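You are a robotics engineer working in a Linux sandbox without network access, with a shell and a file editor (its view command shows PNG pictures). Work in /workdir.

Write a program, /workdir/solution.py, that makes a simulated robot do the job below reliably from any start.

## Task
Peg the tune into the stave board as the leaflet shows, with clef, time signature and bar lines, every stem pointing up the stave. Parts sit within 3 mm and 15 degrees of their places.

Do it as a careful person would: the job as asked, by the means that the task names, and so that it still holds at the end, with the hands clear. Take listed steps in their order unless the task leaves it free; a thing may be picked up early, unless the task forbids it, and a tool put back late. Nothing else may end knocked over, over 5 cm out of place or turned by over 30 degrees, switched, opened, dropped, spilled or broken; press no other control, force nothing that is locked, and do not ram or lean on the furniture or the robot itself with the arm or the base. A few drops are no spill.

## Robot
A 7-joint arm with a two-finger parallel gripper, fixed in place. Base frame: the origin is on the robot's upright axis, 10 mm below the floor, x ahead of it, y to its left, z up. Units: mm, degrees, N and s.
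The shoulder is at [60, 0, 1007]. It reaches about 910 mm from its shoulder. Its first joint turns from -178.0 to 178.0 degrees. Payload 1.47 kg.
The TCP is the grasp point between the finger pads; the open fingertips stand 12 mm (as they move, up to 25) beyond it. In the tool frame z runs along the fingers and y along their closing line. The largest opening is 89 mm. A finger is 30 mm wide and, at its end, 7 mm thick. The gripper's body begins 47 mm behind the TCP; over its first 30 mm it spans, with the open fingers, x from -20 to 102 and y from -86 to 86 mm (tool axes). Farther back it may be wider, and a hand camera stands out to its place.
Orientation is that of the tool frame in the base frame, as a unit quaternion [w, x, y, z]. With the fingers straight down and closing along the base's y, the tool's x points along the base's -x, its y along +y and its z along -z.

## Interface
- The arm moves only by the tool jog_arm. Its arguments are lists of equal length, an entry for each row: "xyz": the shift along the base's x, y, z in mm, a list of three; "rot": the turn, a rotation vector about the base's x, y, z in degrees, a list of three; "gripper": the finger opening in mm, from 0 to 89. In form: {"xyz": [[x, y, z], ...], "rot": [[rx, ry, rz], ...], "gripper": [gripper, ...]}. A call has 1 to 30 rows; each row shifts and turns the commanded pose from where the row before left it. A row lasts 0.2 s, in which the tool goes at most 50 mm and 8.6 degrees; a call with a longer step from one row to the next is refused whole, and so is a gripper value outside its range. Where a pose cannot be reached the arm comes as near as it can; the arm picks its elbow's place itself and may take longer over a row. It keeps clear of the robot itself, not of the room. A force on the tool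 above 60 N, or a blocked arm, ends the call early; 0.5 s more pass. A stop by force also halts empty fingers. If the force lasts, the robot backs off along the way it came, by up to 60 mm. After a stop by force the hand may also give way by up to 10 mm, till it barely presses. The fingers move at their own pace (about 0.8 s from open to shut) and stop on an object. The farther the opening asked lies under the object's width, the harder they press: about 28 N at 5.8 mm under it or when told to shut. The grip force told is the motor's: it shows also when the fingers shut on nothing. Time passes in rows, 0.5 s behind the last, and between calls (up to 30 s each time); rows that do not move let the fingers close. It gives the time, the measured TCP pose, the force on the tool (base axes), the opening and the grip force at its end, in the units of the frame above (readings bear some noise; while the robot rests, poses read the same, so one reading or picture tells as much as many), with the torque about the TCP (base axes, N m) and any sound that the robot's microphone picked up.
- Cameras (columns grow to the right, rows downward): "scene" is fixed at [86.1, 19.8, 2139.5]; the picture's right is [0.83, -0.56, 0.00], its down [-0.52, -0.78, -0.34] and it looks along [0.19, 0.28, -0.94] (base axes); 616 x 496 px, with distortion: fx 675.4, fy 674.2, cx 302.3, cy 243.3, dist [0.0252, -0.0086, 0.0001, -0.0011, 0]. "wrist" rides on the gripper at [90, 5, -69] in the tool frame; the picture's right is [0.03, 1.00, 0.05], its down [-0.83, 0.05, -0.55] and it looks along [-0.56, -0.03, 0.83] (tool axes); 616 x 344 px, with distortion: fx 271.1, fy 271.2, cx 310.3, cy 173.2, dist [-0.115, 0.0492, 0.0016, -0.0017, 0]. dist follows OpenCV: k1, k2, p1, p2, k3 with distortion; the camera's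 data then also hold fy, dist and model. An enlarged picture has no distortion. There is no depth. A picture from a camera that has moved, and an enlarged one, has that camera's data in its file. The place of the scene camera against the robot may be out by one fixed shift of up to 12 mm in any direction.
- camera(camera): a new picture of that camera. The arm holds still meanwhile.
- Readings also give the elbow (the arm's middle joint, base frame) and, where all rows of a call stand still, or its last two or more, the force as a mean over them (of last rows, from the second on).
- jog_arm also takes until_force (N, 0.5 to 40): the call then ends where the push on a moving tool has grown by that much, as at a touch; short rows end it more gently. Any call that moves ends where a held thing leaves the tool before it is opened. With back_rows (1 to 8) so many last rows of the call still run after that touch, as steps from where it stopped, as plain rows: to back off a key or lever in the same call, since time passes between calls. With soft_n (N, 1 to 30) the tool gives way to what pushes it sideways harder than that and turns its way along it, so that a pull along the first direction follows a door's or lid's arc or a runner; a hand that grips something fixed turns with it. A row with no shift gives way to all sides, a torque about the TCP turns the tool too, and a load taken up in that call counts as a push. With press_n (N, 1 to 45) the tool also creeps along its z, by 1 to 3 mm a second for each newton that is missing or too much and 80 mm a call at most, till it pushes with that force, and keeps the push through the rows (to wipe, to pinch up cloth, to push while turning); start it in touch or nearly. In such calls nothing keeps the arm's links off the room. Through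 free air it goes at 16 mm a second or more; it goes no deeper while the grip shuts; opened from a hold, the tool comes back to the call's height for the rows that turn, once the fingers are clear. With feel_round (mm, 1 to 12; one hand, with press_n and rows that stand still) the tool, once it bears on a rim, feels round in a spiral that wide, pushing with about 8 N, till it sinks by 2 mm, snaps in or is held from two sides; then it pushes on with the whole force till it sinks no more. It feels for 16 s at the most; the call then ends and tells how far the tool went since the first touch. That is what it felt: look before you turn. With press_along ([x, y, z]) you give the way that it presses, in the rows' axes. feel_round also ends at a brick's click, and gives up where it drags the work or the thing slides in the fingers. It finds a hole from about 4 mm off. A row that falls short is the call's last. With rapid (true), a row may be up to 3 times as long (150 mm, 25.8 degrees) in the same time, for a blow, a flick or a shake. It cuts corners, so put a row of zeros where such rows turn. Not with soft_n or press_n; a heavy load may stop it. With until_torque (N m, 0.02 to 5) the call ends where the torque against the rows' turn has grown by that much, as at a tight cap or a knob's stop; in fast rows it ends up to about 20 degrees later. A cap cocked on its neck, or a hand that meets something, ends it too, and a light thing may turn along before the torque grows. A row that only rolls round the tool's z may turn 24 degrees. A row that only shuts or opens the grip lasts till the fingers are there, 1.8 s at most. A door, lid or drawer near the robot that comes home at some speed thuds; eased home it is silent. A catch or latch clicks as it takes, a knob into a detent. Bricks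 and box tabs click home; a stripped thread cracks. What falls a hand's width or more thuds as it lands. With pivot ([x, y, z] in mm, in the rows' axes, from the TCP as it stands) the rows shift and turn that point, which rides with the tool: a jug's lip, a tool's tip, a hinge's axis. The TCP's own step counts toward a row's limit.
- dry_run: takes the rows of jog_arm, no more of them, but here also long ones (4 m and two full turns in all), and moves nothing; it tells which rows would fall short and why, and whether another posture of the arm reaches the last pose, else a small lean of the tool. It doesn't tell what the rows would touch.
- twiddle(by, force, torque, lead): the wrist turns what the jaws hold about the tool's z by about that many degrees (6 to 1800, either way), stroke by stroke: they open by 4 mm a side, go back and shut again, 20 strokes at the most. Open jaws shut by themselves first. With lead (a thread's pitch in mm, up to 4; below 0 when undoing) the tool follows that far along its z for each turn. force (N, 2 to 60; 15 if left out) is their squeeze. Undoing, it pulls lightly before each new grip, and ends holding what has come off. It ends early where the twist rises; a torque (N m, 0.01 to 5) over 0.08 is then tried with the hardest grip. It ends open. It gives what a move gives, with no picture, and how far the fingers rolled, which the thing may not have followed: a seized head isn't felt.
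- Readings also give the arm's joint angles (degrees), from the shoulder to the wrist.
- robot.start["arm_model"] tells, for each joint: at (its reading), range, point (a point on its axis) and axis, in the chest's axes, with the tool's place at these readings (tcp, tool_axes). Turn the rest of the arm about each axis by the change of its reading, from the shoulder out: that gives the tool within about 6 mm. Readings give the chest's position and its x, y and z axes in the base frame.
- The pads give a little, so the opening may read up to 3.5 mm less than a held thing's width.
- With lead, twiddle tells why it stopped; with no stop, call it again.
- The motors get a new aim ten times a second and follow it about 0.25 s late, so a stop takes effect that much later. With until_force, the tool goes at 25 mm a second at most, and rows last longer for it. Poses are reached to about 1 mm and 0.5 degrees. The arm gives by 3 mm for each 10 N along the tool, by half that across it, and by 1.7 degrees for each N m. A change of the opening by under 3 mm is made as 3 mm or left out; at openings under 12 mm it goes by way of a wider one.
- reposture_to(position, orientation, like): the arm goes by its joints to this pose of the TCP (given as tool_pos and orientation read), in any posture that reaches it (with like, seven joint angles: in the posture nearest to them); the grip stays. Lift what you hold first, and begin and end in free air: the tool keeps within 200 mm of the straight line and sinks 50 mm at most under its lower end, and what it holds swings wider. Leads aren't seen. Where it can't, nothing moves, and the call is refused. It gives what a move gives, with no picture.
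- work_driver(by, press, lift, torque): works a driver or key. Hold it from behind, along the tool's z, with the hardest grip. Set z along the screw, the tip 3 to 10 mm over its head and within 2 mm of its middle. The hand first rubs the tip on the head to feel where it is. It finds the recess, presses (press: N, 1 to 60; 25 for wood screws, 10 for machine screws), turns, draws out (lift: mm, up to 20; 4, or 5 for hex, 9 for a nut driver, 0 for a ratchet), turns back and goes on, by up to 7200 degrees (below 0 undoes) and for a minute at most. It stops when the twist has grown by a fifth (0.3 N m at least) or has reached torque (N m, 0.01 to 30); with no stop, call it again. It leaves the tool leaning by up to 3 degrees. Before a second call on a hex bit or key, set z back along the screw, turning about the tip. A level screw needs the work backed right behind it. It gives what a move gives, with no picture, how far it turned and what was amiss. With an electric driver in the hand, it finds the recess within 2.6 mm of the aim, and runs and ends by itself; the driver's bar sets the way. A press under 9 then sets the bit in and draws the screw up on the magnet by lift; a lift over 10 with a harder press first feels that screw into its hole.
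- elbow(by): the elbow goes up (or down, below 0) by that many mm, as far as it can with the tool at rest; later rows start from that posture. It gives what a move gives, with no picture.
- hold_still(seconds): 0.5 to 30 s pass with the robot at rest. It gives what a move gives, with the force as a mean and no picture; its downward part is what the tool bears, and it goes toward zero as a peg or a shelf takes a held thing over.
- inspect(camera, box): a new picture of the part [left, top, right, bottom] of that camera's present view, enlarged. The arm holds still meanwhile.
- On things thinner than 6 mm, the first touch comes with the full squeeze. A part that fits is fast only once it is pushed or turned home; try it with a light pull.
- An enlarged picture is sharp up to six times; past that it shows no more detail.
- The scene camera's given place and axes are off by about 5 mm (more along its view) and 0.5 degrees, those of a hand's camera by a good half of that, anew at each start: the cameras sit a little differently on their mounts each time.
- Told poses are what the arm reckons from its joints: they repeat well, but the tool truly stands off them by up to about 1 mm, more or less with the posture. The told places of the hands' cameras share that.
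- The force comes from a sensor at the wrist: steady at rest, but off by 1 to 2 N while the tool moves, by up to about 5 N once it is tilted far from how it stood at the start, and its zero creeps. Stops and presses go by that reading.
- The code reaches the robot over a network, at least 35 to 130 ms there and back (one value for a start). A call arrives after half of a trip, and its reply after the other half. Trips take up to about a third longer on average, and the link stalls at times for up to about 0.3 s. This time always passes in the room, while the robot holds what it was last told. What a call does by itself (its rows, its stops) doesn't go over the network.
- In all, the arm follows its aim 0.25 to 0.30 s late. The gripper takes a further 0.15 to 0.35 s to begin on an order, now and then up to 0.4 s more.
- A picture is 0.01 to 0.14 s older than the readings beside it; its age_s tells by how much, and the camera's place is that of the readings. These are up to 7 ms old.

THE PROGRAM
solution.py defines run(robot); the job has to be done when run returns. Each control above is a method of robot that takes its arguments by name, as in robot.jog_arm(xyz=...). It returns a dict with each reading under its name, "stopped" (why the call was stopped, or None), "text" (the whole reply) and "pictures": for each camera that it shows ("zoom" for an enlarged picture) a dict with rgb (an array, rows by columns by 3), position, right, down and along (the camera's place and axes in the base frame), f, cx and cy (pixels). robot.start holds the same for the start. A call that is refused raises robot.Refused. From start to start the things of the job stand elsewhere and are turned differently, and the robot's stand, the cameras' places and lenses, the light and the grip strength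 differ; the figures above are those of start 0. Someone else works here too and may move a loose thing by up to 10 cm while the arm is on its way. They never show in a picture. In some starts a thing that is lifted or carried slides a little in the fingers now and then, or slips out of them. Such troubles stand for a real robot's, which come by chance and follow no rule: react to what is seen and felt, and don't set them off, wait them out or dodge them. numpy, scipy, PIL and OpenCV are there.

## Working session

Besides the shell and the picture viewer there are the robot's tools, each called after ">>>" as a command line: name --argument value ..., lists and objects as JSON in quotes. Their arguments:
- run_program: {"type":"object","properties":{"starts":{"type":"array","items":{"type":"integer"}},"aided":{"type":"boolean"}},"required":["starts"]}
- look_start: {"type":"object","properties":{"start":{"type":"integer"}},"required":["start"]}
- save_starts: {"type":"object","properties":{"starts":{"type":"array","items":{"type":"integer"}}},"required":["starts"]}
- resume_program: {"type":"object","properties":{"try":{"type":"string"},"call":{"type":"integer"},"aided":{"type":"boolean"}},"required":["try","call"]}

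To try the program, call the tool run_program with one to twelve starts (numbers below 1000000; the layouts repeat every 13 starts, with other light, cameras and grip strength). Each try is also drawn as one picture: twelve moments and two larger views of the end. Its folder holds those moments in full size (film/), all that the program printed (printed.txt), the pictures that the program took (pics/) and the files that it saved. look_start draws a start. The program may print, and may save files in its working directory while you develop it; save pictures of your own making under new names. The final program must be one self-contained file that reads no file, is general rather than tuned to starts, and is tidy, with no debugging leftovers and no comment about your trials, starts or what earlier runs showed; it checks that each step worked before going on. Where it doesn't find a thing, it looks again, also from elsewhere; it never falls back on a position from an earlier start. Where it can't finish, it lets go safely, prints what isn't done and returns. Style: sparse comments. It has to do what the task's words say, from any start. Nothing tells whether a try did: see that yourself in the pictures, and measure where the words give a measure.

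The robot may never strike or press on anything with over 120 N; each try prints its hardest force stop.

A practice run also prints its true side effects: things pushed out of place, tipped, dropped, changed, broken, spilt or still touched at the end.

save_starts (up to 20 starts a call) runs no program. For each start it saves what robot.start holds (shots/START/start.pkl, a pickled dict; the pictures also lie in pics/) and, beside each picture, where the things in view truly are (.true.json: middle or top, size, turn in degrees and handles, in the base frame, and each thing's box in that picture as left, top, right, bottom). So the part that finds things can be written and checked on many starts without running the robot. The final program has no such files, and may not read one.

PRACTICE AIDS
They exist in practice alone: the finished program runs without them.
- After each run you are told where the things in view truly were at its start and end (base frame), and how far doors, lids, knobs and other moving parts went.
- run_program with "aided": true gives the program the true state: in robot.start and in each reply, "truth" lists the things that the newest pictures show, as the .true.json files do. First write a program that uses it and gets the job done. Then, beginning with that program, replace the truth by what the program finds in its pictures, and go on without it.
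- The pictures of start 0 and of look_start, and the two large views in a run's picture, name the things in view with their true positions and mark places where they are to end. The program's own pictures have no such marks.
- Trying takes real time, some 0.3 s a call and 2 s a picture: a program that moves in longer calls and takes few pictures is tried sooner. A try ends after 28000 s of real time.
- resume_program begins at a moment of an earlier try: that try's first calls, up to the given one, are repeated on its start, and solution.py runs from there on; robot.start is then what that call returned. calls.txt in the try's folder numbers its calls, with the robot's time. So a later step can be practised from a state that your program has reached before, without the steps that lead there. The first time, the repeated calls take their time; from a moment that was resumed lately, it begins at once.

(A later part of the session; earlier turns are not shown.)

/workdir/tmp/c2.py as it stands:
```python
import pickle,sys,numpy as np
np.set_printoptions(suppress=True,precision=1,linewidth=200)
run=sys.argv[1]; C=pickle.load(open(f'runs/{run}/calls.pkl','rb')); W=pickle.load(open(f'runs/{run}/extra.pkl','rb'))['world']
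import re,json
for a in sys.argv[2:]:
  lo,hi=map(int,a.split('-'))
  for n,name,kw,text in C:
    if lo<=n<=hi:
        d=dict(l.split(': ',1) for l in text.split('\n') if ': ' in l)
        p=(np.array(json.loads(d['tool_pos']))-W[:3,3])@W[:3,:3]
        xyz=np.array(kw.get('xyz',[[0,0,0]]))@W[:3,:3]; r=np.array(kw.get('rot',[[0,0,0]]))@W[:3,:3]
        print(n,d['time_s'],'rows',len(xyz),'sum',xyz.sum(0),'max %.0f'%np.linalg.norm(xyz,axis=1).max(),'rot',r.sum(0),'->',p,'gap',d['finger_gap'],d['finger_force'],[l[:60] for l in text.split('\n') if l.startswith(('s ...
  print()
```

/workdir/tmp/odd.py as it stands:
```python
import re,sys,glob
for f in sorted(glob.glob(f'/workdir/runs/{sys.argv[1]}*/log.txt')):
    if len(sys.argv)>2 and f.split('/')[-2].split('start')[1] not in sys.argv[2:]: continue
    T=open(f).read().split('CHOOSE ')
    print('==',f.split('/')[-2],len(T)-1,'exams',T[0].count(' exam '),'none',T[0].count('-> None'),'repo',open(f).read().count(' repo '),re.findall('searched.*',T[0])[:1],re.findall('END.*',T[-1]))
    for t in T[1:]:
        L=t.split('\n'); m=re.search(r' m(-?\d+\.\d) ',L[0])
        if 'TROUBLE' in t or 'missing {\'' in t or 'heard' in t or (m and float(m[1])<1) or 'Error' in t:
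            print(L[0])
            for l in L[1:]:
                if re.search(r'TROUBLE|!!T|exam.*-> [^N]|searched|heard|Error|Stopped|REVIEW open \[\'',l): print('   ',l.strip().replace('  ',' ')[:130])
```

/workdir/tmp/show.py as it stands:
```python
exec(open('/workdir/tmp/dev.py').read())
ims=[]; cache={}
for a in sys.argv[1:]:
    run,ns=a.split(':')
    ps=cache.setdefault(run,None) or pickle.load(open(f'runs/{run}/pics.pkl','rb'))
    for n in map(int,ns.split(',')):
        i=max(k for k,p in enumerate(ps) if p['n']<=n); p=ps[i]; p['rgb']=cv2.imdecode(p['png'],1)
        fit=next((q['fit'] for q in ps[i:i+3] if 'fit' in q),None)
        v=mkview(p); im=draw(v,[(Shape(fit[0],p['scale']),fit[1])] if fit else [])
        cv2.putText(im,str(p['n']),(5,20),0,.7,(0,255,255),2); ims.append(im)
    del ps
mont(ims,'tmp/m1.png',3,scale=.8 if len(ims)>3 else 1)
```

>>> run_program --starts '[2,17,7,8,10,42,45]' --aided true

```text
start 2: the program ran to its end; ended at 1140 s after 607 calls; force stops 0; side effects: none; picture: runs/015_start2/film.png
truly, at the start (base frame, mm): quarter note middle [236.0, 603.0, 738.0], turned -41.0 degrees; quarter note middle [403.0, 181.0, 738.0], turned -62.0 degrees; quarter note middle [121.0, 507.0, 742.0], turned -157.0 degrees; quarter note middle [456.0, 39.0, 729.0], turned -28.0 degrees; half note middle [826.0, 92.0, 730.0], turned 135.0 degrees; half note middle [184.0, 426.0, 738.0], turned -3.0 degrees; quarter note middle [344.0, 416.0, 743.0], turned 153.0 degrees; quarter note middle [765.0, 4.0, 729.0], turned 174.0 degrees; quarter note middle [533.0, 159.0, 743.0], turned 109.0 degrees; quarter note middle [589.0, -25.0, 743.0], turned 4.0 degrees; whole note middle [122.0, 546.0, 742.0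], turned -121.0 degrees; treble clef middle [702.0, 117.0, 743.0], turned 128.0 degrees; time signature middle [380.0, 670.0, 741.0], turned -77.0 degrees; bar line middle [316.0, 609.0, 744.0], turned 128.0 degrees; bar line middle [339.0, 580.0, 744.0], turned 128.0 degrees; bar line middle [736.0, 74.0, 744.0], turned -14.0 degrees
truly, at the end (base frame, mm): quarter note middle [441.0, 475.0, 752.0], turned -53.0 degrees; quarter note middle [487.0, 431.0, 752.0], turned -52.0 degrees; quarter note middle [421.0, 500.0, 752.0], turned -52.0 degrees; quarter note middle [602.0, 300.0, 752.0], turned -53.0 degrees; half note middle [540.0, 363.0, 752.0], turned -51.0 degrees; half note middle [529.0, 394.0, 752.0], turned -52.0 degrees; quarter note middle [460.0, 450.0, 752.0], turned -52.0 degrees; quarter note middle [633.0, 245.0, 752.0], turned -53.0 degrees; quarter note middle [567.0, 314.0, 752.0], turned -52.0 degrees; quarter note middle [613.0, 270.0, 752.0], turned -52.0 degrees; whole note middle [643.0, 183.0, 752.0], turned 130.0 degrees; treble clef middle [387.0, 558.0, 751.0], turned -52.0 degrees; time signature middle [407.0, 533.0, 751.0], turned -52.0 degrees; bar line middle [504.0, 409.0, 752.0], turned 128.0 degrees; bar line middle [557.0, 341.0, 752.0], turned 128.0 degrees; bar line middle [650.0, 223.0, 752.0], turned -52.0 degrees

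start 17: the program ran to its end; ended at 1752 s after 834 calls; force stops 0; side effects: none; picture: runs/015_start17/film.png
truly, at the start (base frame, mm): quarter note middle [159.0, 520.0, 734.0], turned -144.0 degrees; quarter note middle [133.0, 623.0, 730.0], turned 76.0 degrees; quarter note middle [314.0, 524.0, 735.0], turned 124.0 degrees; quarter note middle [320.0, 411.0, 737.0], turned -46.0 degrees; half note middle [769.0, 110.0, 721.0], turned -179.0 degrees; half note middle [295.0, 816.0, 730.0], turned -168.0 degrees; quarter note middle [384.0, 257.0, 718.0], turned 71.0 degrees; quarter note middle [496.0, 54.0, 721.0], turned 45.0 degrees; quarter note middle [514.0, 272.0, 730.0], turned 120.0 degrees; quarter note middle [634.0, 69.0, 730.0], turned -125.0 degrees; whole note middle [447.0, 195.0, 733.0], turned 64.0 degrees; treble clef middle [702.0, 200.0, 734.0], turned -51.0 degrees; time signature middle [380.0, 762.0, 732.0], turned -95.0 degrees; bar line middle [308.0, 697.0, 735.0], turned 128.0 degrees; bar line middle [331.0, 668.0, 735.0], turned 128.0 degrees; bar line middle [736.0, 157.0, 735.0], turned 97.0 degrees
truly, at the end (base frame, mm): quarter note middle [432.0, 561.0, 743.0], turned -51.0 degrees; quarter note middle [451.0, 536.0, 743.0], turned -50.0 degrees; quarter note middle [481.0, 516.0, 743.0], turned -56.0 degrees; quarter note middle [562.0, 399.0, 743.0], turned -51.0 degrees; half note middle [534.0, 449.0, 743.0], turned -50.0 degrees; half note middle [295.0, 816.0, 730.0], turned -168.0 degrees; quarter note middle [412.0, 586.0, 743.0], turned -52.0 degrees; quarter note middle [610.0, 355.0, 743.0], turned -51.0 degrees; quarter note middle [598.0, 387.0, 743.0], turned -51.0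 degrees; quarter note middle [630.0, 330.0, 743.0], turned -52.0 degrees; whole note middle [641.0, 268.0, 743.0], turned 129.0 degrees; treble clef middle [387.0, 632.0, 751.0], turned -50.0 degrees; time signature middle [380.0, 762.0, 732.0], turned -95.0 degrees; bar line middle [298.0, 711.0, 732.0], turned -51.0 degrees; bar line middle [552.0, 427.0, 743.0], turned 129.0 degrees; bar line middle [647.0, 309.0, 743.0], turned 129.0 degrees
RuntimeError('dev cap')

start 7: the program ran to its end; ended at 1753 s after 916 calls; force stops 0; side effects: none; picture: runs/015_start7/film.png
truly, at the start (base frame, mm): quarter note middle [218.0, 797.0, 720.0], turned 5.0 degrees; quarter note middle [283.0, 573.0, 731.0], turned -64.0 degrees; quarter note middle [109.0, 539.0, 722.0], turned -64.0 degrees; quarter note middle [297.0, 535.0, 731.0], turned -13.0 degrees; half note middle [631.0, 116.0, 722.0], turned -140.0 degrees; half note middle [281.0, 352.0, 731.0], turned -7.0 degrees; quarter note middle [534.0, 37.0, 722.0], turned 108.0 degrees; quarter note middle [208.0, 420.0, 727.0], turned 25.0 degrees; quarter note middle [435.0, 211.0, 731.0], turned 160.0 degrees; quarter note middle [476.0, 120.0, 723.0], turned 25.0 degrees; whole note middle [159.0, 760.0, 726.0], turned 150.0 degrees; treble clef middle [639.0, 272.0, 735.0], turned 132.0 degrees; time signature middle [105.0, 712.0, 729.0], turned 132.0 degrees; bar line middle [244.0, 714.0, 736.0], turned 132.0 degrees; bar line middle [267.0, 688.0, 736.0], turned 132.0 degrees; bar line middle [673.0, 233.0, 736.0], turned -18.0 degrees
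truly, at the end (base frame, mm): 
RuntimeError('dev cap')

start 8: the program ran to its end; ended at 1266 s after 662 calls; force stops 0; side effects: none; picture: runs/015_start8/film.png
truly, at the start (base frame, mm): quarter note middle [80.0, 546.0, 739.0], turned -147.0 degrees; quarter note middle [297.0, 417.0, 733.0], turned -26.0 degrees; quarter note middle [283.0, 333.0, 744.0], turned -42.0 degrees; quarter note middle [329.0, 193.0, 731.0], turned 56.0 degrees; half note middle [637.0, 64.0, 731.0], turned 153.0 degrees; half note middle [243.0, 677.0, 739.0], turned 157.0 degrees; quarter note middle [145.0, 315.0, 730.0], turned 109.0 degrees; quarter note middle [485.0, 224.0, 733.0], turned -52.0 degrees; quarter note middle [394.0, 149.0, 734.0], turned 19.0 degrees; quarter note middle [545.0, 154.0, 744.0], turned 103.0 degrees; whole note middle [116.0, 375.0, 734.0], turned 69.0 degrees; treble clef middle [642.0, 205.0, 743.0], turned 138.0 degrees; time signature middle [145.0, 702.0, 733.0], turned -79.0 degrees; bar line middle [190.0, 605.0, 744.0], turned 138.0 degrees; bar line middle [217.0, 582.0, 744.0], turned 138.0 degrees; bar line middle [681.0, 170.0, 744.0], turned 138.0 degrees
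truly, at the end (base frame, mm): quarter note middle [354.0, 479.0, 752.0], turned -42.0 degrees; quarter note middle [309.0, 519.0, 752.0], turned -42.0 degrees; quarter note middle [479.0, 369.0, 752.0], turned -41.0 degrees; quarter note middle [515.0, 362.0, 752.0], turned -42.0 degrees; half note middle [446.0, 411.0, 752.0], turned -42.0 degrees; half note middle [430.0, 437.0, 752.0], turned -42.0 degrees; quarter note middle [383.0, 466.0, 752.0], turned -42.0 degrees; quarter note middle [331.0, 499.0, 752.0], turned -42.0 degrees; quarter note middle [531.0, 335.0, 752.0], turned -41.0 degrees; quarter note middle [554.0, 315.0, 752.0], turned -41.0 degrees; whole note middle [575.0, 258.0, 752.0], turned 140.0 degrees; treble clef middle [267.0, 569.0, 751.0], turned -41.0 degrees; time signature middle [290.0, 549.0, 751.0], turned -42.0 degrees; bar line middle [403.0, 448.0, 752.0], turned 138.0 degrees; bar line middle [466.0, 393.0, 752.0], turned 138.0 degrees; bar line middle [574.0, 297.0, 752.0], turned 139.0 degrees

start 10: the program ran to its end; ended at 1686 s after 859 calls; force stops 0; side effects: none; picture: runs/015_start10/film.png
truly, at the start (base frame, mm): quarter note middle [8.0, 521.0, 731.0], turned 73.0 degrees; quarter note middle [-31.0, 592.0, 740.0], turned -55.0 degrees; quarter note middle [236.0, 345.0, 743.0], turned -134.0 degrees; quarter note middle [93.0, 642.0, 743.0], turned 167.0 degrees; half note middle [502.0, 108.0, 731.0], turned -50.0 degrees; quarter note middle [271.0, 289.0, 731.0], turned 61.0 degrees; quarter note middle [412.0, 171.0, 731.0], turned 173.0 degrees; quarter note middle [566.0, 131.0, 739.0], turned 108.0 degrees; quarter note middle [680.0, 200.0, 731.0], turned -147.0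 degrees; whole note middle [323.0, 275.0, 734.0], turned -38.0 degrees; treble clef middle [602.0, 305.0, 743.0], turned 138.0 degrees; time signature middle [58.0, 713.0, 733.0], turned 166.0 degrees; bar line middle [160.0, 696.0, 744.0], turned 138.0 degrees; bar line middle [186.0, 674.0, 744.0], turned 138.0 degrees; bar line middle [625.0, 277.0, 743.0], turned 141.0 degrees; stave tune work board middle [355.0, 462.0, 732.0], turned -42.0 degrees
truly, at the end (base frame, mm): quarter note middle [276.0, 613.0, 752.0], turned -42.0 degrees; quarter note middle [298.0, 593.0, 752.0], turned -43.0 degrees; quarter note middle [350.0, 560.0, 752.0], turned -46.0 degrees; quarter note middle [321.0, 574.0, 752.0], turned -42.0 degrees; half note middle [410.0, 507.0, 752.0], turned -41.0 degrees; half note middle [395.0, 533.0, 752.0], turned -43.0 degrees; quarter note middle [443.0, 465.0, 752.0], turned -42.0 degrees; quarter note middle [478.0, 460.0, 752.0], turned -43.0 degrees; quarter note middle [494.0, 433.0, 752.0], turned -42.0 degrees; quarter note middle [517.0, 413.0, 752.0], turned -44.0 degrees; whole note middle [537.0, 358.0, 752.0], turned -41.0 degrees; treble clef middle [235.0, 662.0, 751.0], turned -42.0 degrees; time signature middle [257.0, 642.0, 751.0], turned -41.0 degrees; bar line middle [368.0, 544.0, 752.0], turned 139.0 degrees; bar line middle [429.0, 490.0, 752.0], turned 139.0 degrees; bar line middle [535.0, 396.0, 752.0], turned 138.0 degrees

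start 42: the simulator could not run this start; take another

start 45: the program ran to its end; ended at 1751 s after 864 calls; force stops 0; side effects: none; picture: runs/015_start45/film.png
truly, at the start (base frame, mm): quarter note middle [481.0, 381.0, 730.0], turned -20.0 degrees; quarter note middle [303.0, 46.0, 722.0], turned -8.0 degrees; quarter note middle [347.0, 227.0, 730.0], turned -100.0 degrees; quarter note middle [312.0, -36.0, 725.0], turned -80.0 degrees; half note middle [402.0, -230.0, 735.0], turned 108.0 degrees; half note middle [460.0, 438.0, 721.0], turned -74.0 degrees; quarter note middle [277.0, -293.0, 730.0], turned -25.0 degrees; quarter note middle [296.0, -132.0, 724.0], turned -12.0 degrees; quarter note middle [427.0, -135.0, 723.0], turned -94.0 degrees; quarter note middle [357.0, -338.0, 735.0], turned -11.0 degrees; whole note middle [457.0, 209.0, 733.0], turned -45.0 degrees; treble clef middle [497.0, -306.0, 734.0], turned 84.0 degrees; time signature middle [361.0, 403.0, 723.0], turned -53.0 degrees; bar line middle [561.0, 318.0, 735.0], turned 84.0 degrees; bar line middle [557.0, 282.0, 735.0], turned -96.0 degrees; bar line middle [486.0, -374.0, 735.0], turned -123.0 degrees
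truly, at the end (base frame, mm): quarter note middle [536.0, -70.0, 743.0], turned -96.0 degrees; quarter note middle [303.0, 46.0, 722.0], turned -8.0 degrees; quarter note middle [347.0, 226.0, 730.0], turned -100.0 degrees; quarter note middle [553.0, -103.0, 743.0], turned -96.0 degrees; half note middle [552.0, -16.0, 743.0], turned -96.0 degrees; half note middle [565.0, 14.0, 743.0], turned -97.0 degrees; quarter note middle [540.0, -134.0, 743.0], turned -96.0 degrees; quarter note middle [561.0, 71.0, 743.0], turned -95.0 degrees; quarter note middle [537.0, -165.0, 743.0], turned -96.0 degrees; whole note middle [409.0, 271.0, 740.0], turned -6.0 degrees; treble clef middle [577.0, 232.0, 742.0], turned -96.0 degrees; time signature middle [361.0, 403.0, 723.0], turned -53.0 degrees; bar line middle [561.0, 318.0, 735.0], turned 84.0 degrees; bar line middle [557.0, 282.0, 735.0], turned -96.0 degrees; bar line middle [534.0, -193.0, 743.0], turned -96.0 degrees; stave tune work board middle [479.0, 4.0, 722.0], turned -96.0 degrees
RuntimeError('dev cap')
```

```bash
cd /workdir; python3 tmp/odd.py 015 | cut -c1-150; python3 tmp/stats.py 015; grep -h REVIEW runs/015*/log.txt
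```

```text
== 015_start10 34 exams 18 none 2 repo 0 ['searched () {} missing {} t 358.9'] ['END calls 859 pics 245 t 1685.7 cpu 206 real 2041 rss 479']
#705 t1410 open1 qu(-311,-235,-19) t90 y-158 u-179 mv0 LAY m-0.2 w24.1 phi-37 15>14 sh0.0 x-292,-180 6s
    TROUBLE travel #713 the part has left the fingers
    exam #759 [-306 -234 -12] qu+0.15 -> qu(-309,-234,-19) t90 y-155 u-180 ok 3s
    searched () {} missing {} t 1501.3
#759 t1501 open1 qu(-309,-234,-19) t90 y-155 u-180 mv0 LAY m-0.1 w14.7 phi-100 -11>-11 sh0.4 x315,-176 5s
== 015_start17 24 exams 18 none 2 repo 1 ['searched () {} missing {} t 392.3'] ['END calls 835 pics 282 t 1751.5 cpu 376 real 2164 rss 499']
#373 t715 open8 ba(-325,-20,-0) t0 y-0 u67 mv0 SEAT m9.7 w5.0 phi0 15>14 sh0.0 x-48,4 1s
    TROUBLE travel #382 the part has left the fingers
    searched () {} missing {'bar': 1} t 1213.5
#646 t1385 open6 qu(-283,-227,-12) t90 y178 u166 mv0 LAY m5.2 w17.3 phi-120 16>4 sh0.0 x338,-187 5s
    see #649 0.40 [0. 0. 0.] [0 0 0] gap 24.0 !!T:qu [0. 3.6 0.4] dt0
    TROUBLE take #649 the part has moved
    exam #663 [-283 -227 -12] qu+0.15 -> qu(-284,-223,-11) t90 y178 u167 ok 3s
#698 t1496 open5 cl(309,-20,-1) t0 y1 u177 mv0 SEAT m9.9 w32.4 phi0 5>4 sh0.0 x-240,4 3s
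    TROUBLE travel #706 the part has left the fingers
    exam #720 [-240  5  14] cl+0.08 -> cl(-226,5,15) t36 y2 u-0 ok 3s
#720 t1536 open5 qu(73,-253,-20) t89 y-147 u-7 mv0 LAY m-4.9 w16.5 phi-109 -13>2 sh0.0 x20,-193 7s
#735 t1572 open5 qu(20,-201,-0) t90 y-91 u-17 mv1 LAY m0.5 w16.5 phi-109 3>2 sh0.0 x338,-149 3s
#784 t1666 open4 None None 2s
    exam #809 [-333  77  -6] ti+0.25 -> ti(-330,81,-3) t0 y-44 u167 ok 3s
    if s.last['time_s']>CAP or time.time()-T0>CAP*2: raise RuntimeError('dev cap')
    RuntimeError: dev cap
== 015_start2 24 exams 17 none 1 repo 0 ['searched () {} missing {} t 386.9'] ['END calls 607 pics 181 t 1140.4 cpu 139 real 1391 rss 439']
== 015_start45 17 exams 23 none 14 repo 10 ["searched () {} missing {'time': 1, 'quarter': 3, 'bar': 2, 'whole': 1} t 600.1"] ['END calls 865 pics 272
#466 t952 open8 qu(124,-103,-12) t89 y92 u-17 mv0 LAY m-1.5 w3.0 phi-36 -2>-1 sh0.0 x-334,-187 5s
#732 t1531 open7 wh(-202,-111,-2) t0 y52 u-161 mv0 SEAT m10.2 w14.4 phi-69 0>0 sh0.0 x216,-24 1s
    see #735 0.09 [0. 0. 0.] [0 0 0] gap 21.3 !!T:wh [-94.1 18.1 -0. ] dt180
    TROUBLE take #735 the part has moved
    TROUBLE travel #772 the arm did not get to its goal
    TROUBLE travel #777 the arm did not get to its goal
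    TROUBLE travel #782 the arm did not get to its goal
    TROUBLE travel #787 the arm did not get to its goal
    TROUBLE travel #792 the arm did not get to its goal
    TROUBLE travel #797 the arm did not get to its goal
    TROUBLE travel #802 the arm did not get to its goal
    TROUBLE travel #807 the arm did not get to its goal
    TROUBLE travel #812 the arm did not get to its goal
    exam #844 [-298 -96 -12] wh+0.09 -> wh(-296,-95,-12) t180 y-151 u76 ok 3s
    searched () {} missing {} t 1707.3
#844 t1707 open7 wh(-296,-95,-12) t180 y-151 u76 mv0 LAY m2.8 w18.3 phi0 59>-7 sh0.0 x-257,-162 3s
    see #859 0.31 [0. 0. 0.] [0 0 0] gap 25.2 !!T:wh [ 1.4 -2.1 -3.7] dt-22
    if s.last['time_s']>CAP or time.time()-T0>CAP*2: raise RuntimeError('dev cap')
    RuntimeError: dev cap
== 015_start7 39 exams 17 none 1 repo 0 ['searched () {} missing {} t 347.1'] ['END calls 917 pics 297 t 1752.5 cpu 244 real 2078 rss 478']
#164 t347 open16 wh(-395,-52,-10) t0 y19 u-117 mv0 SEAT m9.0 w17.7 phi20 19>19 sh0.0 x204,-23 1s
    TROUBLE take #167 the part has moved
    exam #212 [-442  -4 -12] wh+0.13 -> wh(-446,-3,-20) t179 y162 u109 3s
    searched () {} missing {} t 434.4
#750 t1453 open2 qu(-399,4,-18) t90 y143 u-7 mv0 LAY m-9.5 w15.5 phi70 27>25 sh0.0 x316,-139 9s
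#750 t1453 open2 qu(-399,4,-18) t90 y143 u-7 mv0 LAY m-9.5 w15.5 phi70 27>25 sh0.0 x316,-139 10s
#883 t1699 open1 None None 2s
    if s.last['time_s']>CAP or time.time()-T0>CAP*2: raise RuntimeError('dev cap')
    RuntimeError: dev cap
== 015_start8 26 exams 16 none 0 repo 2 ['searched () {} missing {} t 411.3'] ['END calls 662 pics 187 t 1266.0 cpu 196 real 1517 rss 456']
#519 t995 open2 qu(147,-100,-11) t90 y80 u-17 mv0 LAY m-4.7 w2.8 phi158 -22>-22 sh0.0 x299,-184 15s
#570 t1107 open1 qu(-123,-89,-11) t89 y106 u-18 mv0 LAY m-7.5 w5.3 phi90 -26>-26 sh0.0 x-322,-180 8s
015_start10 {'direct': 11, 'p4': 1, 'p9': 2, 'feel': 5} seen after [-0.2  0.   0.1] sd [0.4 0.3 0.3] b[-0.3 -0.4] q[0.2 0.1] q[ 1.2 -0.6] q[ 0.2 -1.9] q[ 1.3 -1.2]
   #331 0.74 [-3.6 0.3 5.7] [ 0 14 -2] gap 13.9 !!T:qu [-2.3 -0.5 4.5] dt-15 | qu SEAT m6.3 w13.7 phi-80 -31>59
015_start17 {'direct': 9, 'p4': 2, 'p9': 0, 'feel': 2} seen after [-0.2 -0.3  0.6] sd [0.6 1.  1.6] h[-0.3 -1.4] q[-0.5 -3.5]

015_start2 {'direct': 12, 'p4': 3, 'p9': 0, 'feel': 1} seen after [ 0.2 -0.1  0.1] sd [0.2 0.3 0.3] h[ 0.2 -1.2]

015_start45 {'direct': 5, 'p4': 2, 'p9': 2, 'feel': 0} seen after [-0.  -0.   0.1] sd [0.4 0.3 0.4] 
   #476 0.59 [0. 0. 0.] [0 0 0] gap 2.9 ok | qu LAY m-1.5 w3.0 phi-36 -2>-1
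015_start7 {'direct': 14, 'p4': 3, 'p9': 0, 'feel': 2} seen after [-0.1 -0.3  0.1] sd [0.3 0.2 0.3] b[ 0.1 -2.1] h[ 0.2 -0.6]

015_start8 {'direct': 15, 'p4': 2, 'p9': 1, 'feel': 0} seen after [ 0.  -0.   0.1] sd [0.2 0.2 0.3] 

REVIEW open [] c0.69 t0.76 q0.72 q0.76 q0.75 q0.77/y-5 b0.75 h0.76 h0.75 b0.75 q0.77 q0.77 q0.76 q0.74 b0.75 w0.68
REVIEW open [] c0.80 t0.76 q0.79 q0.78 q0.76 q0.80 b0.81 h0.76 h0.78 b0.80 q0.77 q0.78 q0.75 q0.75 b0.77 w0.69
REVIEW open ['the whole note in column 16', 'the bar line in column 10', 'the bar line in column 7'] c0.71 q0.76 h0.75 h0.75 q0.77 q0.78 q0.75 q0.77 b0.80
REVIEW open ['the whole note in column 16', 'the quarter note in column 3'] w0.75/y-88 q0.69/y52 c0.66 t0.67 q0.76 q0.76 q0.75 b0.76 h0.75 h0.73 b0.71 q0.71 q0.73 q0.77 q0.75 b0.75
REVIEW open ['the whole note in column 16', 'the quarter note in column 3'] w0.74/y-89 q0.72/y53 c0.73 t0.78 q0.75 q0.75 q0.75 b0.80 h0.77 h0.77 b0.76 q0.76 q0.77 q0.79 q0.78 b0.78
REVIEW open ['the whole note in column 16'] w0.74/y90 c0.67 t0.77 q0.71 q0.75 q0.75 q0.74 b0.75 h0.73 h0.74 b0.70 q0.71 q0.74 q0.78 q0.77 b0.76
REVIEW open ['the whole note in column 16'] w0.74/y-89 c0.71 t0.82 q0.74 q0.76 q0.77 q0.75 b0.80 h0.79 h0.78 b0.78 q0.79 q0.80 q0.75 q0.74 b0.72
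REVIEW open [] c0.70 t0.79 q0.73 q0.76 q0.77 q0.78 b0.79 h0.78 h0.80 b0.78 q0.78 q0.79 q0.78 q0.77 b0.76 w0.69
```

```bash
cd /workdir; grep -E 'CHOOSE.* wh|CHOOSE.*None' runs/015_start7/log.txt | cut -c1-130; sed -n 3,6p runs/015_start7/log.txt | cut -c1-130; echo; sed -n '1,/^searched/p' runs/015_start45/log.txt | sed 's/out of reach, approached as far as the arm can://; s/F \[[^]]*\] gap [0-9. ]*//' | cut -c1-200 | head -60; awk '{print $1, substr($2,1,3)}' tmp/mc1.txt | sort | uniq -c
```

```text
CHOOSE #164 t347 open16 wh(-395,-52,-10) t0 y19 u-117 mv0 SEAT m9.0 w17.7 phi20 19>19 sh0.0 x204,-23 1s
CHOOSE #665 t1308 open2 None None 5s
CHOOSE #707 t1380 open2 None None 5s
CHOOSE #707 t1380 open2 None None 5s
CHOOSE #797 t1564 open1 None None 2s
CHOOSE #840 t1631 open1 None None 2s
CHOOSE #840 t1631 open1 None None 2s
CHOOSE #883 t1699 open1 None None 2s
CHOOSE #883 t1699 open1 None None 2s
 exam #63 [-341  -19   -4] ba-0.12 -> None 5s
 exam #69 [-303  -19   -4] ba+0.18 -> ba(-304,-19,-0) t0 y-0 u-180 ok 5s
 exam #75 [-269  -19   -4] ba+0.16 -> ba(-269,-19,1) t0 y-0 u179 ok 5s
 exam #81 [289 -19  -4] cl+0.10 -> cl(289,-19,-1) t2 y-180 u178 ok 5s

fine [547.07  -3.64 740.34] -95.9 0.9864 [ 0.06  3.51 -6.03] 54.2
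tune q3 q3 q3 q4 h5 h4 q3 q5 q4 q4 w3
   #50 jog_ 88.8  [ 237.   -247.77  236.86] [-58, -44, 6, 154, 16, 60, -54] [" row 3 (row 3: the arm would meet the robot's body; short by 23.0 mm and 1.0 degrees)"] 
   #52 REFUSED reposture_to it found no way there; nothing moved
   #53 jog_ 90.6  [ 237.31 -247.84  236.86] [-58, -44, 6, 154, 16, 60, -54] [" row 1 (row 1: the arm would meet the robot's body; short by 43.0 mm and 2.0 degrees)"] 
   #54 jog_ 91.5  [ 237.31 -247.84  236.86] [-58, -44, 6, 154, 16, 60, -54] [" row 1 (row 1: the arm would meet the robot's body; short by 43.0 mm and 2.0 degrees)"] 
  TROUBLE travel #54 the arm did not get to its goal
   #55 jog_ 92.8  [ 237.31 -247.84  236.86] [-58, -44, 6, 154, 16, 60, -54] [" row 3 (row 3: the arm would meet the robot's body; short by 44.0 mm and 2.0 degrees)"] 
   #57 REFUSED reposture_to it found no way there; nothing moved
   #58 jog_ 94.6  [ 237.31 -247.84  236.86] [-58, -44, 6, 154, 16, 60, -54] [" row 1 (row 1: the arm would meet the robot's body; short by 44.0 mm and 2.0 degrees)"] 
   #59 jog_ 95.5  [ 237.31 -247.84  236.86] [-58, -44, 6, 154, 16, 60, -54] [" row 1 (row 1: the arm would meet the robot's body; short by 44.0 mm and 2.0 degrees)"] 
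  TROUBLE travel #59 the arm did not get to its goal
   #60 jog_ 96.7  [ 237.31 -247.84  236.86] [-58, -44, 6, 154, 16, 60, -54] [" row 3 (row 3: the arm would meet the robot's body; short by 42.0 mm and 1.0 degrees)"] 
   #62 REFUSED reposture_to it found no way there; nothing moved
   #63 jog_ 98.5  [ 237.31 -247.84  236.86] [-58, -44, 6, 154, 16, 60, -54] [" row 1 (row 1: the arm would meet the robot's body; short by 42.0 mm and 1.0 degrees)"] 
   #64 jog_ 99.4  [ 237.31 -247.84  236.86] [-58, -44, 6, 154, 16, 60, -54] [" row 1 (row 1: the arm would meet the robot's body; short by 42.0 mm and 1.0 degrees)"] 
  TROUBLE travel #64 the arm did not get to its goal
   #65 jog_ 100.7  [ 237.31 -247.84  236.86] [-58, -44, 6, 154, 16, 60, -54] [" row 3 (row 3: the arm would meet the robot's body; short by 43.0 mm and 1.0 degrees)"] 
   #67 REFUSED reposture_to it found no way there; nothing moved
   #68 jog_ 102.5  [ 237.31 -247.84  236.86] [-58, -44, 6, 154, 16, 60, -54] [" row 1 (row 1: the arm would meet the robot's body; short by 43.0 mm and 1.0 degrees)"] 
   #69 jog_ 103.3  [ 237.31 -247.84  236.86] [-58, -44, 6, 154, 16, 60, -54] [" row 1 (row 1: the arm would meet the robot's body; short by 43.0 mm and 1.0 degrees)"] 
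  TROUBLE travel #69 the arm did not get to its goal
   #70 jog_ 104.6  [ 236.62 -247.    236.76] [-57, -44, 6, 154, 16, 60, -54] [" row 3 (row 3: the arm would meet the robot's body; short by 42.0 mm and 2.0 degrees)"] 
   #72 REFUSED reposture_to it found no way there; nothing moved
   #73 jog_ 106.4  [ 236.62 -247.    236.76] [-58, -44, 6, 154, 16, 60, -54] [" row 1 (row 1: the arm would meet the robot's body; short by 43.0 mm and 2.0 degrees)"] 
   #74 jog_ 107.3  [ 236.62 -247.    236.76] [-58, -44, 6, 154, 16, 60, -54] [" row 1 (row 1: the arm would meet the robot's body; short by 44.0 mm and 2.0 degrees)"] 
  TROUBLE travel #74 the arm did not get to its goal
   #75 jog_ 108.6  [ 236.62 -247.    236.76] [-58, -44, 6, 154, 16, 60, -54] [" row 3 (row 3: the arm would meet the robot's body; short by 43.0 mm and 1.0 degrees)"] 
   #77 REFUSED reposture_to it found no way there; nothing moved
   #78 jog_ 110.4  [ 236.62 -247.    236.76] [-58, -44, 6, 154, 16, 60, -54] [" row 1 (row 1: the arm would meet the robot's body; short by 45.0 mm and 1.0 degrees)"] 
   #79 jog_ 111.2  [ 236.62 -247.    236.76] [-58, -44, 6, 154, 16, 60, -54] [" row 1 (row 1: the arm would meet the robot's body; short by 43.0 mm and 1.0 degrees)"] 
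  TROUBLE travel #79 the arm did not get to its goal
   #80 jog_ 112.5  [ 236.62 -247.    236.76] [-58, -44, 6, 154, 16, 60, -54] [" row 3 (row 3: the arm would meet the robot's body; short by 45.0 mm and 5.0 degrees)"] 
   #82 REFUSED reposture_to it found no way there; nothing moved
   #83 jog_ 114.3  [ 236.62 -247.    236.76] [-58, -44, 6, 154, 16, 60, -54] [" row 1 (row 1: the arm would meet the robot's body; short by 45.0 mm and 5.0 degrees)"] 
   #84 jog_ 115.2  [ 236.62 -247.    236.76] [-58, -44, 6, 154, 16, 60, -54] [" row 1 (row 1: the arm would meet the robot's body; short by 45.0 mm and 5.0 degrees)"] 
  TROUBLE travel #84 the arm did not get to its goal
   #85 jog_ 116.4  [ 236.62 -247.    236.76] [-58, -44, 6, 154, 16, 60, -54] [" row 3 (row 3: the arm would meet the robot's body; short by 45.0 mm and 3.0 degrees)"] 
   #87 REFUSED reposture_to it found no way there; nothing moved
   #88 jog_ 118.2  [ 236.62 -247.    236.76] [-58, -44, 6, 154, 16, 60, -54] [" row 1 (row 1: the arm would meet the robot's body; short by 44.0 mm and 3.0 degrees)"] 
   #89 jog_ 119.1  [ 236.62 -247.    236.76] [-58, -44, 6, 154, 16, 60, -54] [" row 1 (row 1: the arm would meet the robot's body; short by 45.0 mm and 3.0 degrees)"] 
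  TROUBLE travel #89 the arm did not get to its goal
   #90 jog_ 120.4  [ 236.62 -247.    236.76] [-58, -44, 6, 154, 16, 60, -54] [" row 3 (row 3: the arm would meet the robot's body; short by 34.0 mm and 7.0 degrees)"] 
   #92 REFUSED reposture_to it found no way there; nothing moved
   #93 jog_ 122.2  [ 236.62 -247.    236.76] [-58, -44, 6, 154, 16, 60, -54] [" row 1 (row 1: the arm would meet the robot's body; short by 34.0 mm and 7.0 degrees)"] 
   #94 jog_ 123.0  [ 236.62 -247.    236.76] [-58, -44, 6, 154, 16, 60, -54] [" row 1 (row 1: the arm would meet the robot's body; short by 34.0 mm and 7.0 degrees)"] 
  TROUBLE travel #94 the arm did not get to its goal
 exam #94 [-360  -20   -4] --1.00 -> None 0s
   #95 jog_ 124.3  [ 236.62 -247.    236.76] [-58, -44, 6, 154, 16, 60, -54] [" row 3 (row 3: the arm would meet the robot's body; short by 44.0 mm and 2.0 degrees)"] 
   #97 REFUSED reposture_to it found no way there; nothing moved
   #98 jog_ 126.1  [ 236.62 -247.    236.76] [-58, -44, 6, 154, 16, 60, -54] [" row 1 (row 1: the arm would meet the robot's body; short by 44.0 mm and 2.0 degrees)"] 
   #99 jog_ 126.9  [ 236.62 -247.    236.76] [-58, -44, 6, 154, 16, 60, -54] [" row 1 (row 1: the arm would meet the robot's body; short by 44.0 mm and 2.0 degrees)"] 
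  TROUBLE travel #99 the arm did not get to its goal
   #100 jog_ 128.2  [ 236.62 -247.    236.76] [-58, -44, 6, 154, 16, 60, -54] [" row 3 (row 3: the arm would meet the robot's body; short by 43.0 mm and 1.0 degrees)"] 
   #102 REFUSED reposture_to it found no way there; nothing moved
   #103 jog_ 130.0  [ 236.62 -247.    236.76] [-58, -44, 6, 154, 16, 60, -54] [" row 1 (row 1: the arm would meet the robot's body; short by 42.0 mm and 1.0 degrees)"] 
   #104 jog_ 130.8  [ 236.62 -247.    236.76] [-58, -44, 6, 154, 16, 60, -54] [" row 1 (row 1: the arm would meet the robot's body; short by 43.0 mm and 1.0 degrees)"] 
  TROUBLE travel #104 the arm did not get to its goal
   #105 jog_ 132.1  [ 236.62 -247.    236.76] [-58, -44, 6, 154, 16, 60, -54] [" row 3 (row 3: the arm would meet the robot's body; short by 43.0 mm and 7.0 degrees)"] 
   #107 REFUSED reposture_to it found no way there; nothing moved
     38 FAIL bar
     20 FAIL cle
      1 FAIL tim
      2 ok bar
     20 ok hal
     40 ok qua
     19 ok tim
     20 ok who
```

View /workdir/runs/015_start45/film.png

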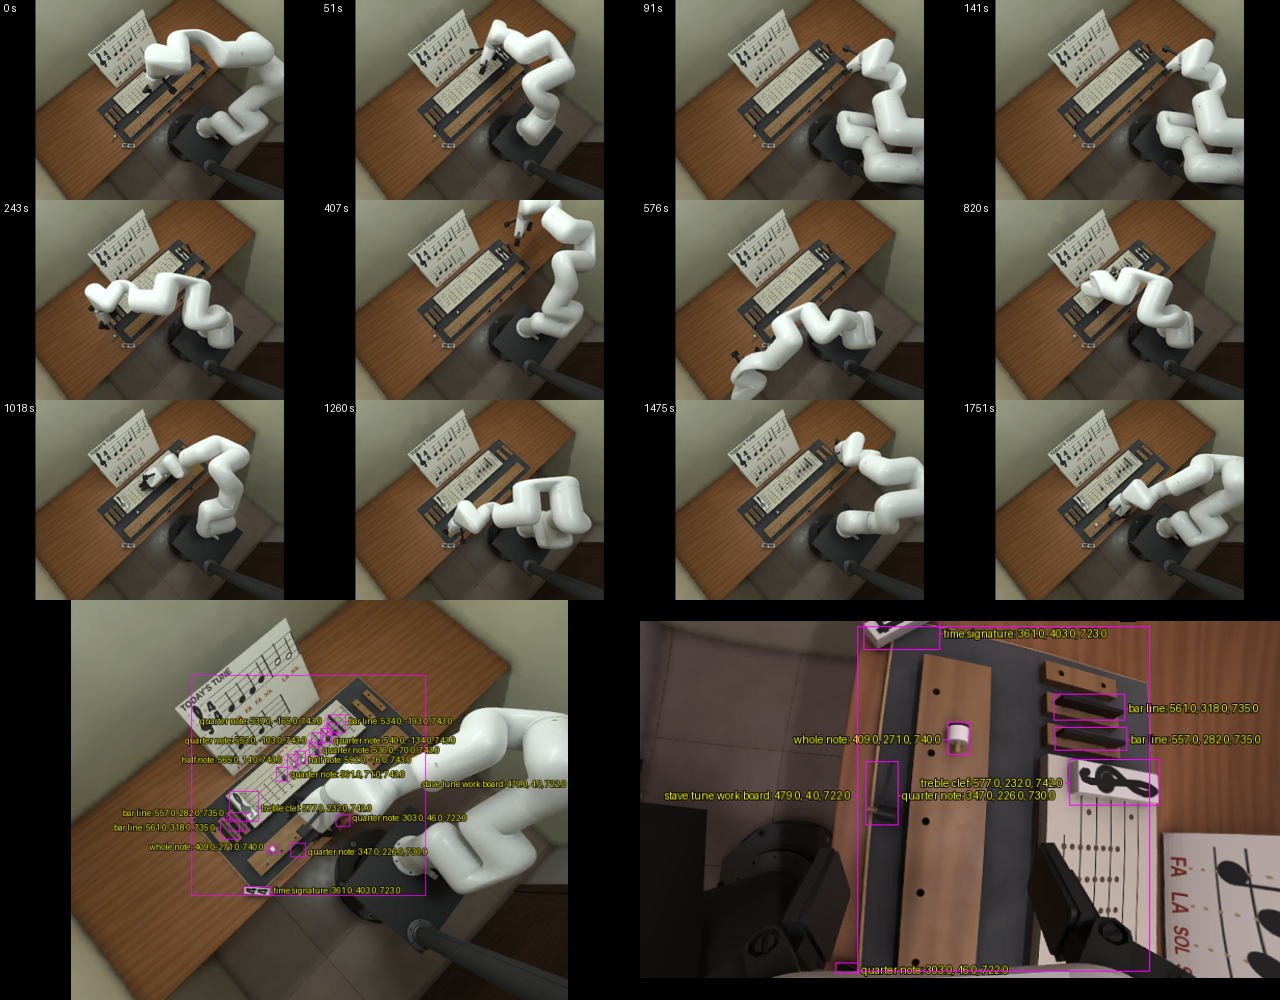

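```bash
cd /workdir && python3 tmp/c2.py 015_start17 380-383 704-707;  python3 tmp/c2.py 015_start10 711-714; sed -n '/CHOOSE #373/,/^searched/p' runs/015_start17/log.txt | grep exam | head -6| cut -c1-130; python3 tmp/show.py 015_start17:392,394,396,716,718,720 015_start10:331 015_start7:210,212; grep -E 'bar|clef' tmp/mc1.txt | head -24 | cut -c1-90; grep 'FAIL time' tmp/mc1.txt
```

```text
380 728.3 rows 3 sum [0. 0. 0.] max 0 rot [0. 0. 0.] -> [-324.1  -21.3   22.3] gap 5.2 26.2 []
381 729.9 rows 5 sum [ 0.1  0.2 16. ] max 3 rot [0. 0. 0.] -> [-323.9  -21.8   38.3] gap 4.8 25.9 []
382 731.9 rows 11 sum [277.1  23.6  30.7] max 40 rot [-0.9  0.6 -0. ] -> [-258.8  -16.2   68.7] gap 0.0 22.6 ['stopped in row 5: the held thing left the tool; the commande']
383 733.6 rows 3 sum [0. 0. 0.] max 0 rot [0. 0. 0.] -> [-259.   -16.1   68.9] gap 12.0 0.1 []

704 1510.1 rows 3 sum [0. 0. 0.] max 0 rot [0. 0. 0.] -> [310.1 -21.8  20.4] gap 32.0 23.9 []
705 1511.7 rows 5 sum [ 0.   0.1 16. ] max 3 rot [0. 0. 0.] -> [310.1 -21.8  36.3] gap 32.0 23.8 []
706 1516.0 rows 17 sum [-550.6   25.7   30.8] max 42 rot [-0.  -0.6 -0.7] -> [-239.9    3.5   67.6] gap 26.4 0.0 ['stopped in row 17: the held thing left the tool; the command']
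707 1517.7 rows 3 sum [0. 0. 0.] max 0 rot [0. 0. 0.] -> [-240.3    3.4   67.9] gap 39.6 0.1 []

711 1428.0 rows 3 sum [0. 0. 0.] max 0 rot [0. 0. 0.] -> [-305.1 -239.4    5.4] gap 23.8 19.7 []
712 1429.3 rows 5 sum [-0.2  0.  16.2] max 3 rot [0. 0. 0.] -> [-305.4 -239.4   18.9] gap 20.1 0.1 ['stopped in row 5: the held thing left the tool; the commande']
713 1432.8 rows 14 sum [18.5 56.4 42.1] max 24 rot [-1.8  0.1 67.8] -> [-286.6 -183.3   61.4] gap 16.8 0.1 []
714 1434.7 rows 3 sum [0. 0. 0.] max 0 rot [0. 0. 0.] -> [-286.7 -183.2   61.5] gap 30.7 0.1 []

 exam #396 [-260  -15   14] ba-0.14 --1.00 -> None 6s
 exam #426 [-365  -20   -4] ba-0.13 -> None 5s
 exam #433 [-325  -20   -4] --1.00 -> None 5s
 exam #440 [-288  -20   -4] ba-0.12 -> None 5s
 exam #448 [365 -20  -4] --1.00 -> None 5s
 exam #458 [-346  -66  -12] --1.00 -> None 4s
FAIL bar(-392,-40,-22) t117 u-179 ydir-99 L2.8 L5.9 L5.9 L5.9 L5.9 L5.9 L5.9 L5.9 L5.9 L5.
FAIL clef(201,-187,-1) t180 u-39 ydir-110 L5.5 S7.3 S10.4 S10.4 S10.4 S10.4 S10.4 S10.4 S1
FAIL bar(106,-101,-9) t147 u-173 ydir139
FAIL bar(270,-128,-6) t92 u16 ydir-86
FAIL clef(405,-33,-11) t59 u180 ydir117
FAIL bar(339,31,-12) t140 u180 ydir-110 L3.6 L5.9 L5.9 L5.9 L5.9 L5.9 L5.9 L5.9 L5.9 L5.9 
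FAIL bar(180,-136,-1) t179 u-23 ydir162
FAIL clef(-301,-60,7) t90 u180 ydir35
FAIL bar(-389,-98,-15) t144 u-14 ydir-130
FAIL bar(-14,-190,-6) t93 u-180 ydir-11 L3.3 L5.9 L5.9 L5.9 L5.9 L5.9 L5.9 L5.9 L5.9 L5.9 
FAIL clef(-224,-197,2) t25 u151 ydir77 S8.5 S10.3 S10.3 S10.3 S10.3 S10.3 S10.3 S10.3 S10.
FAIL bar(-279,-103,-14) t116 u-0 ydir153
FAIL bar(271,-229,-19) t106 u7 ydir156 L3.6 L5.9 L5.9 L5.9 L5.9 L5.9 L5.9 L5.9 L5.9 L5.9 L
FAIL clef(-119,-98,4) t51 u169 ydir156
FAIL bar(257,-228,-18) t99 u171 ydir39
FAIL bar(397,1,-23) t109 u-180 ydir88 L4.1 L5.9 L5.9 L5.9 L5.9 L5.9 L5.9 L5.9 L5.9 L5.9 L5
FAIL clef(236,-177,-1) t180 u142 ydir124 L5.7 S7.3 S10.4 S10.4 S10.4 S10.4 S10.4 S10.4 S10
FAIL bar(117,-232,-20) t109 u1 ydir178 L2.6 L5.9 L5.9 L5.9 L5.9 L5.9 L5.9 L5.9 L5.9 L5.9 L
FAIL bar(324,-22,-6) t92 u180 ydir172 L4.1 L5.9 L5.9 L5.9 L5.9 L5.9 L5.9 L5.9 L5.9 L5.9 L5
FAIL clef(-310,-47,7) t90 u-180 ydir-49
FAIL bar(357,-99,-12) t136 u-179 ydir60
FAIL bar(308,-81,-4) t158 u149 ydir133 L-0.9 L5.9 L5.9 L5.9 L5.9 L5.9 L5.9 L5.9 L5.9 L5.9 
FAIL clef(-345,38,-2) t3 u-128 ydir125 S10.0 S10.3 S10.3 S10.3 S10.3 S10.3 S10.3 S10.3 S10
ok bar(-399,-189,-16) t56 u-180 ydir-81 B3.9
FAIL time(-271,-63,17) t135 u102 ydir-15
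```

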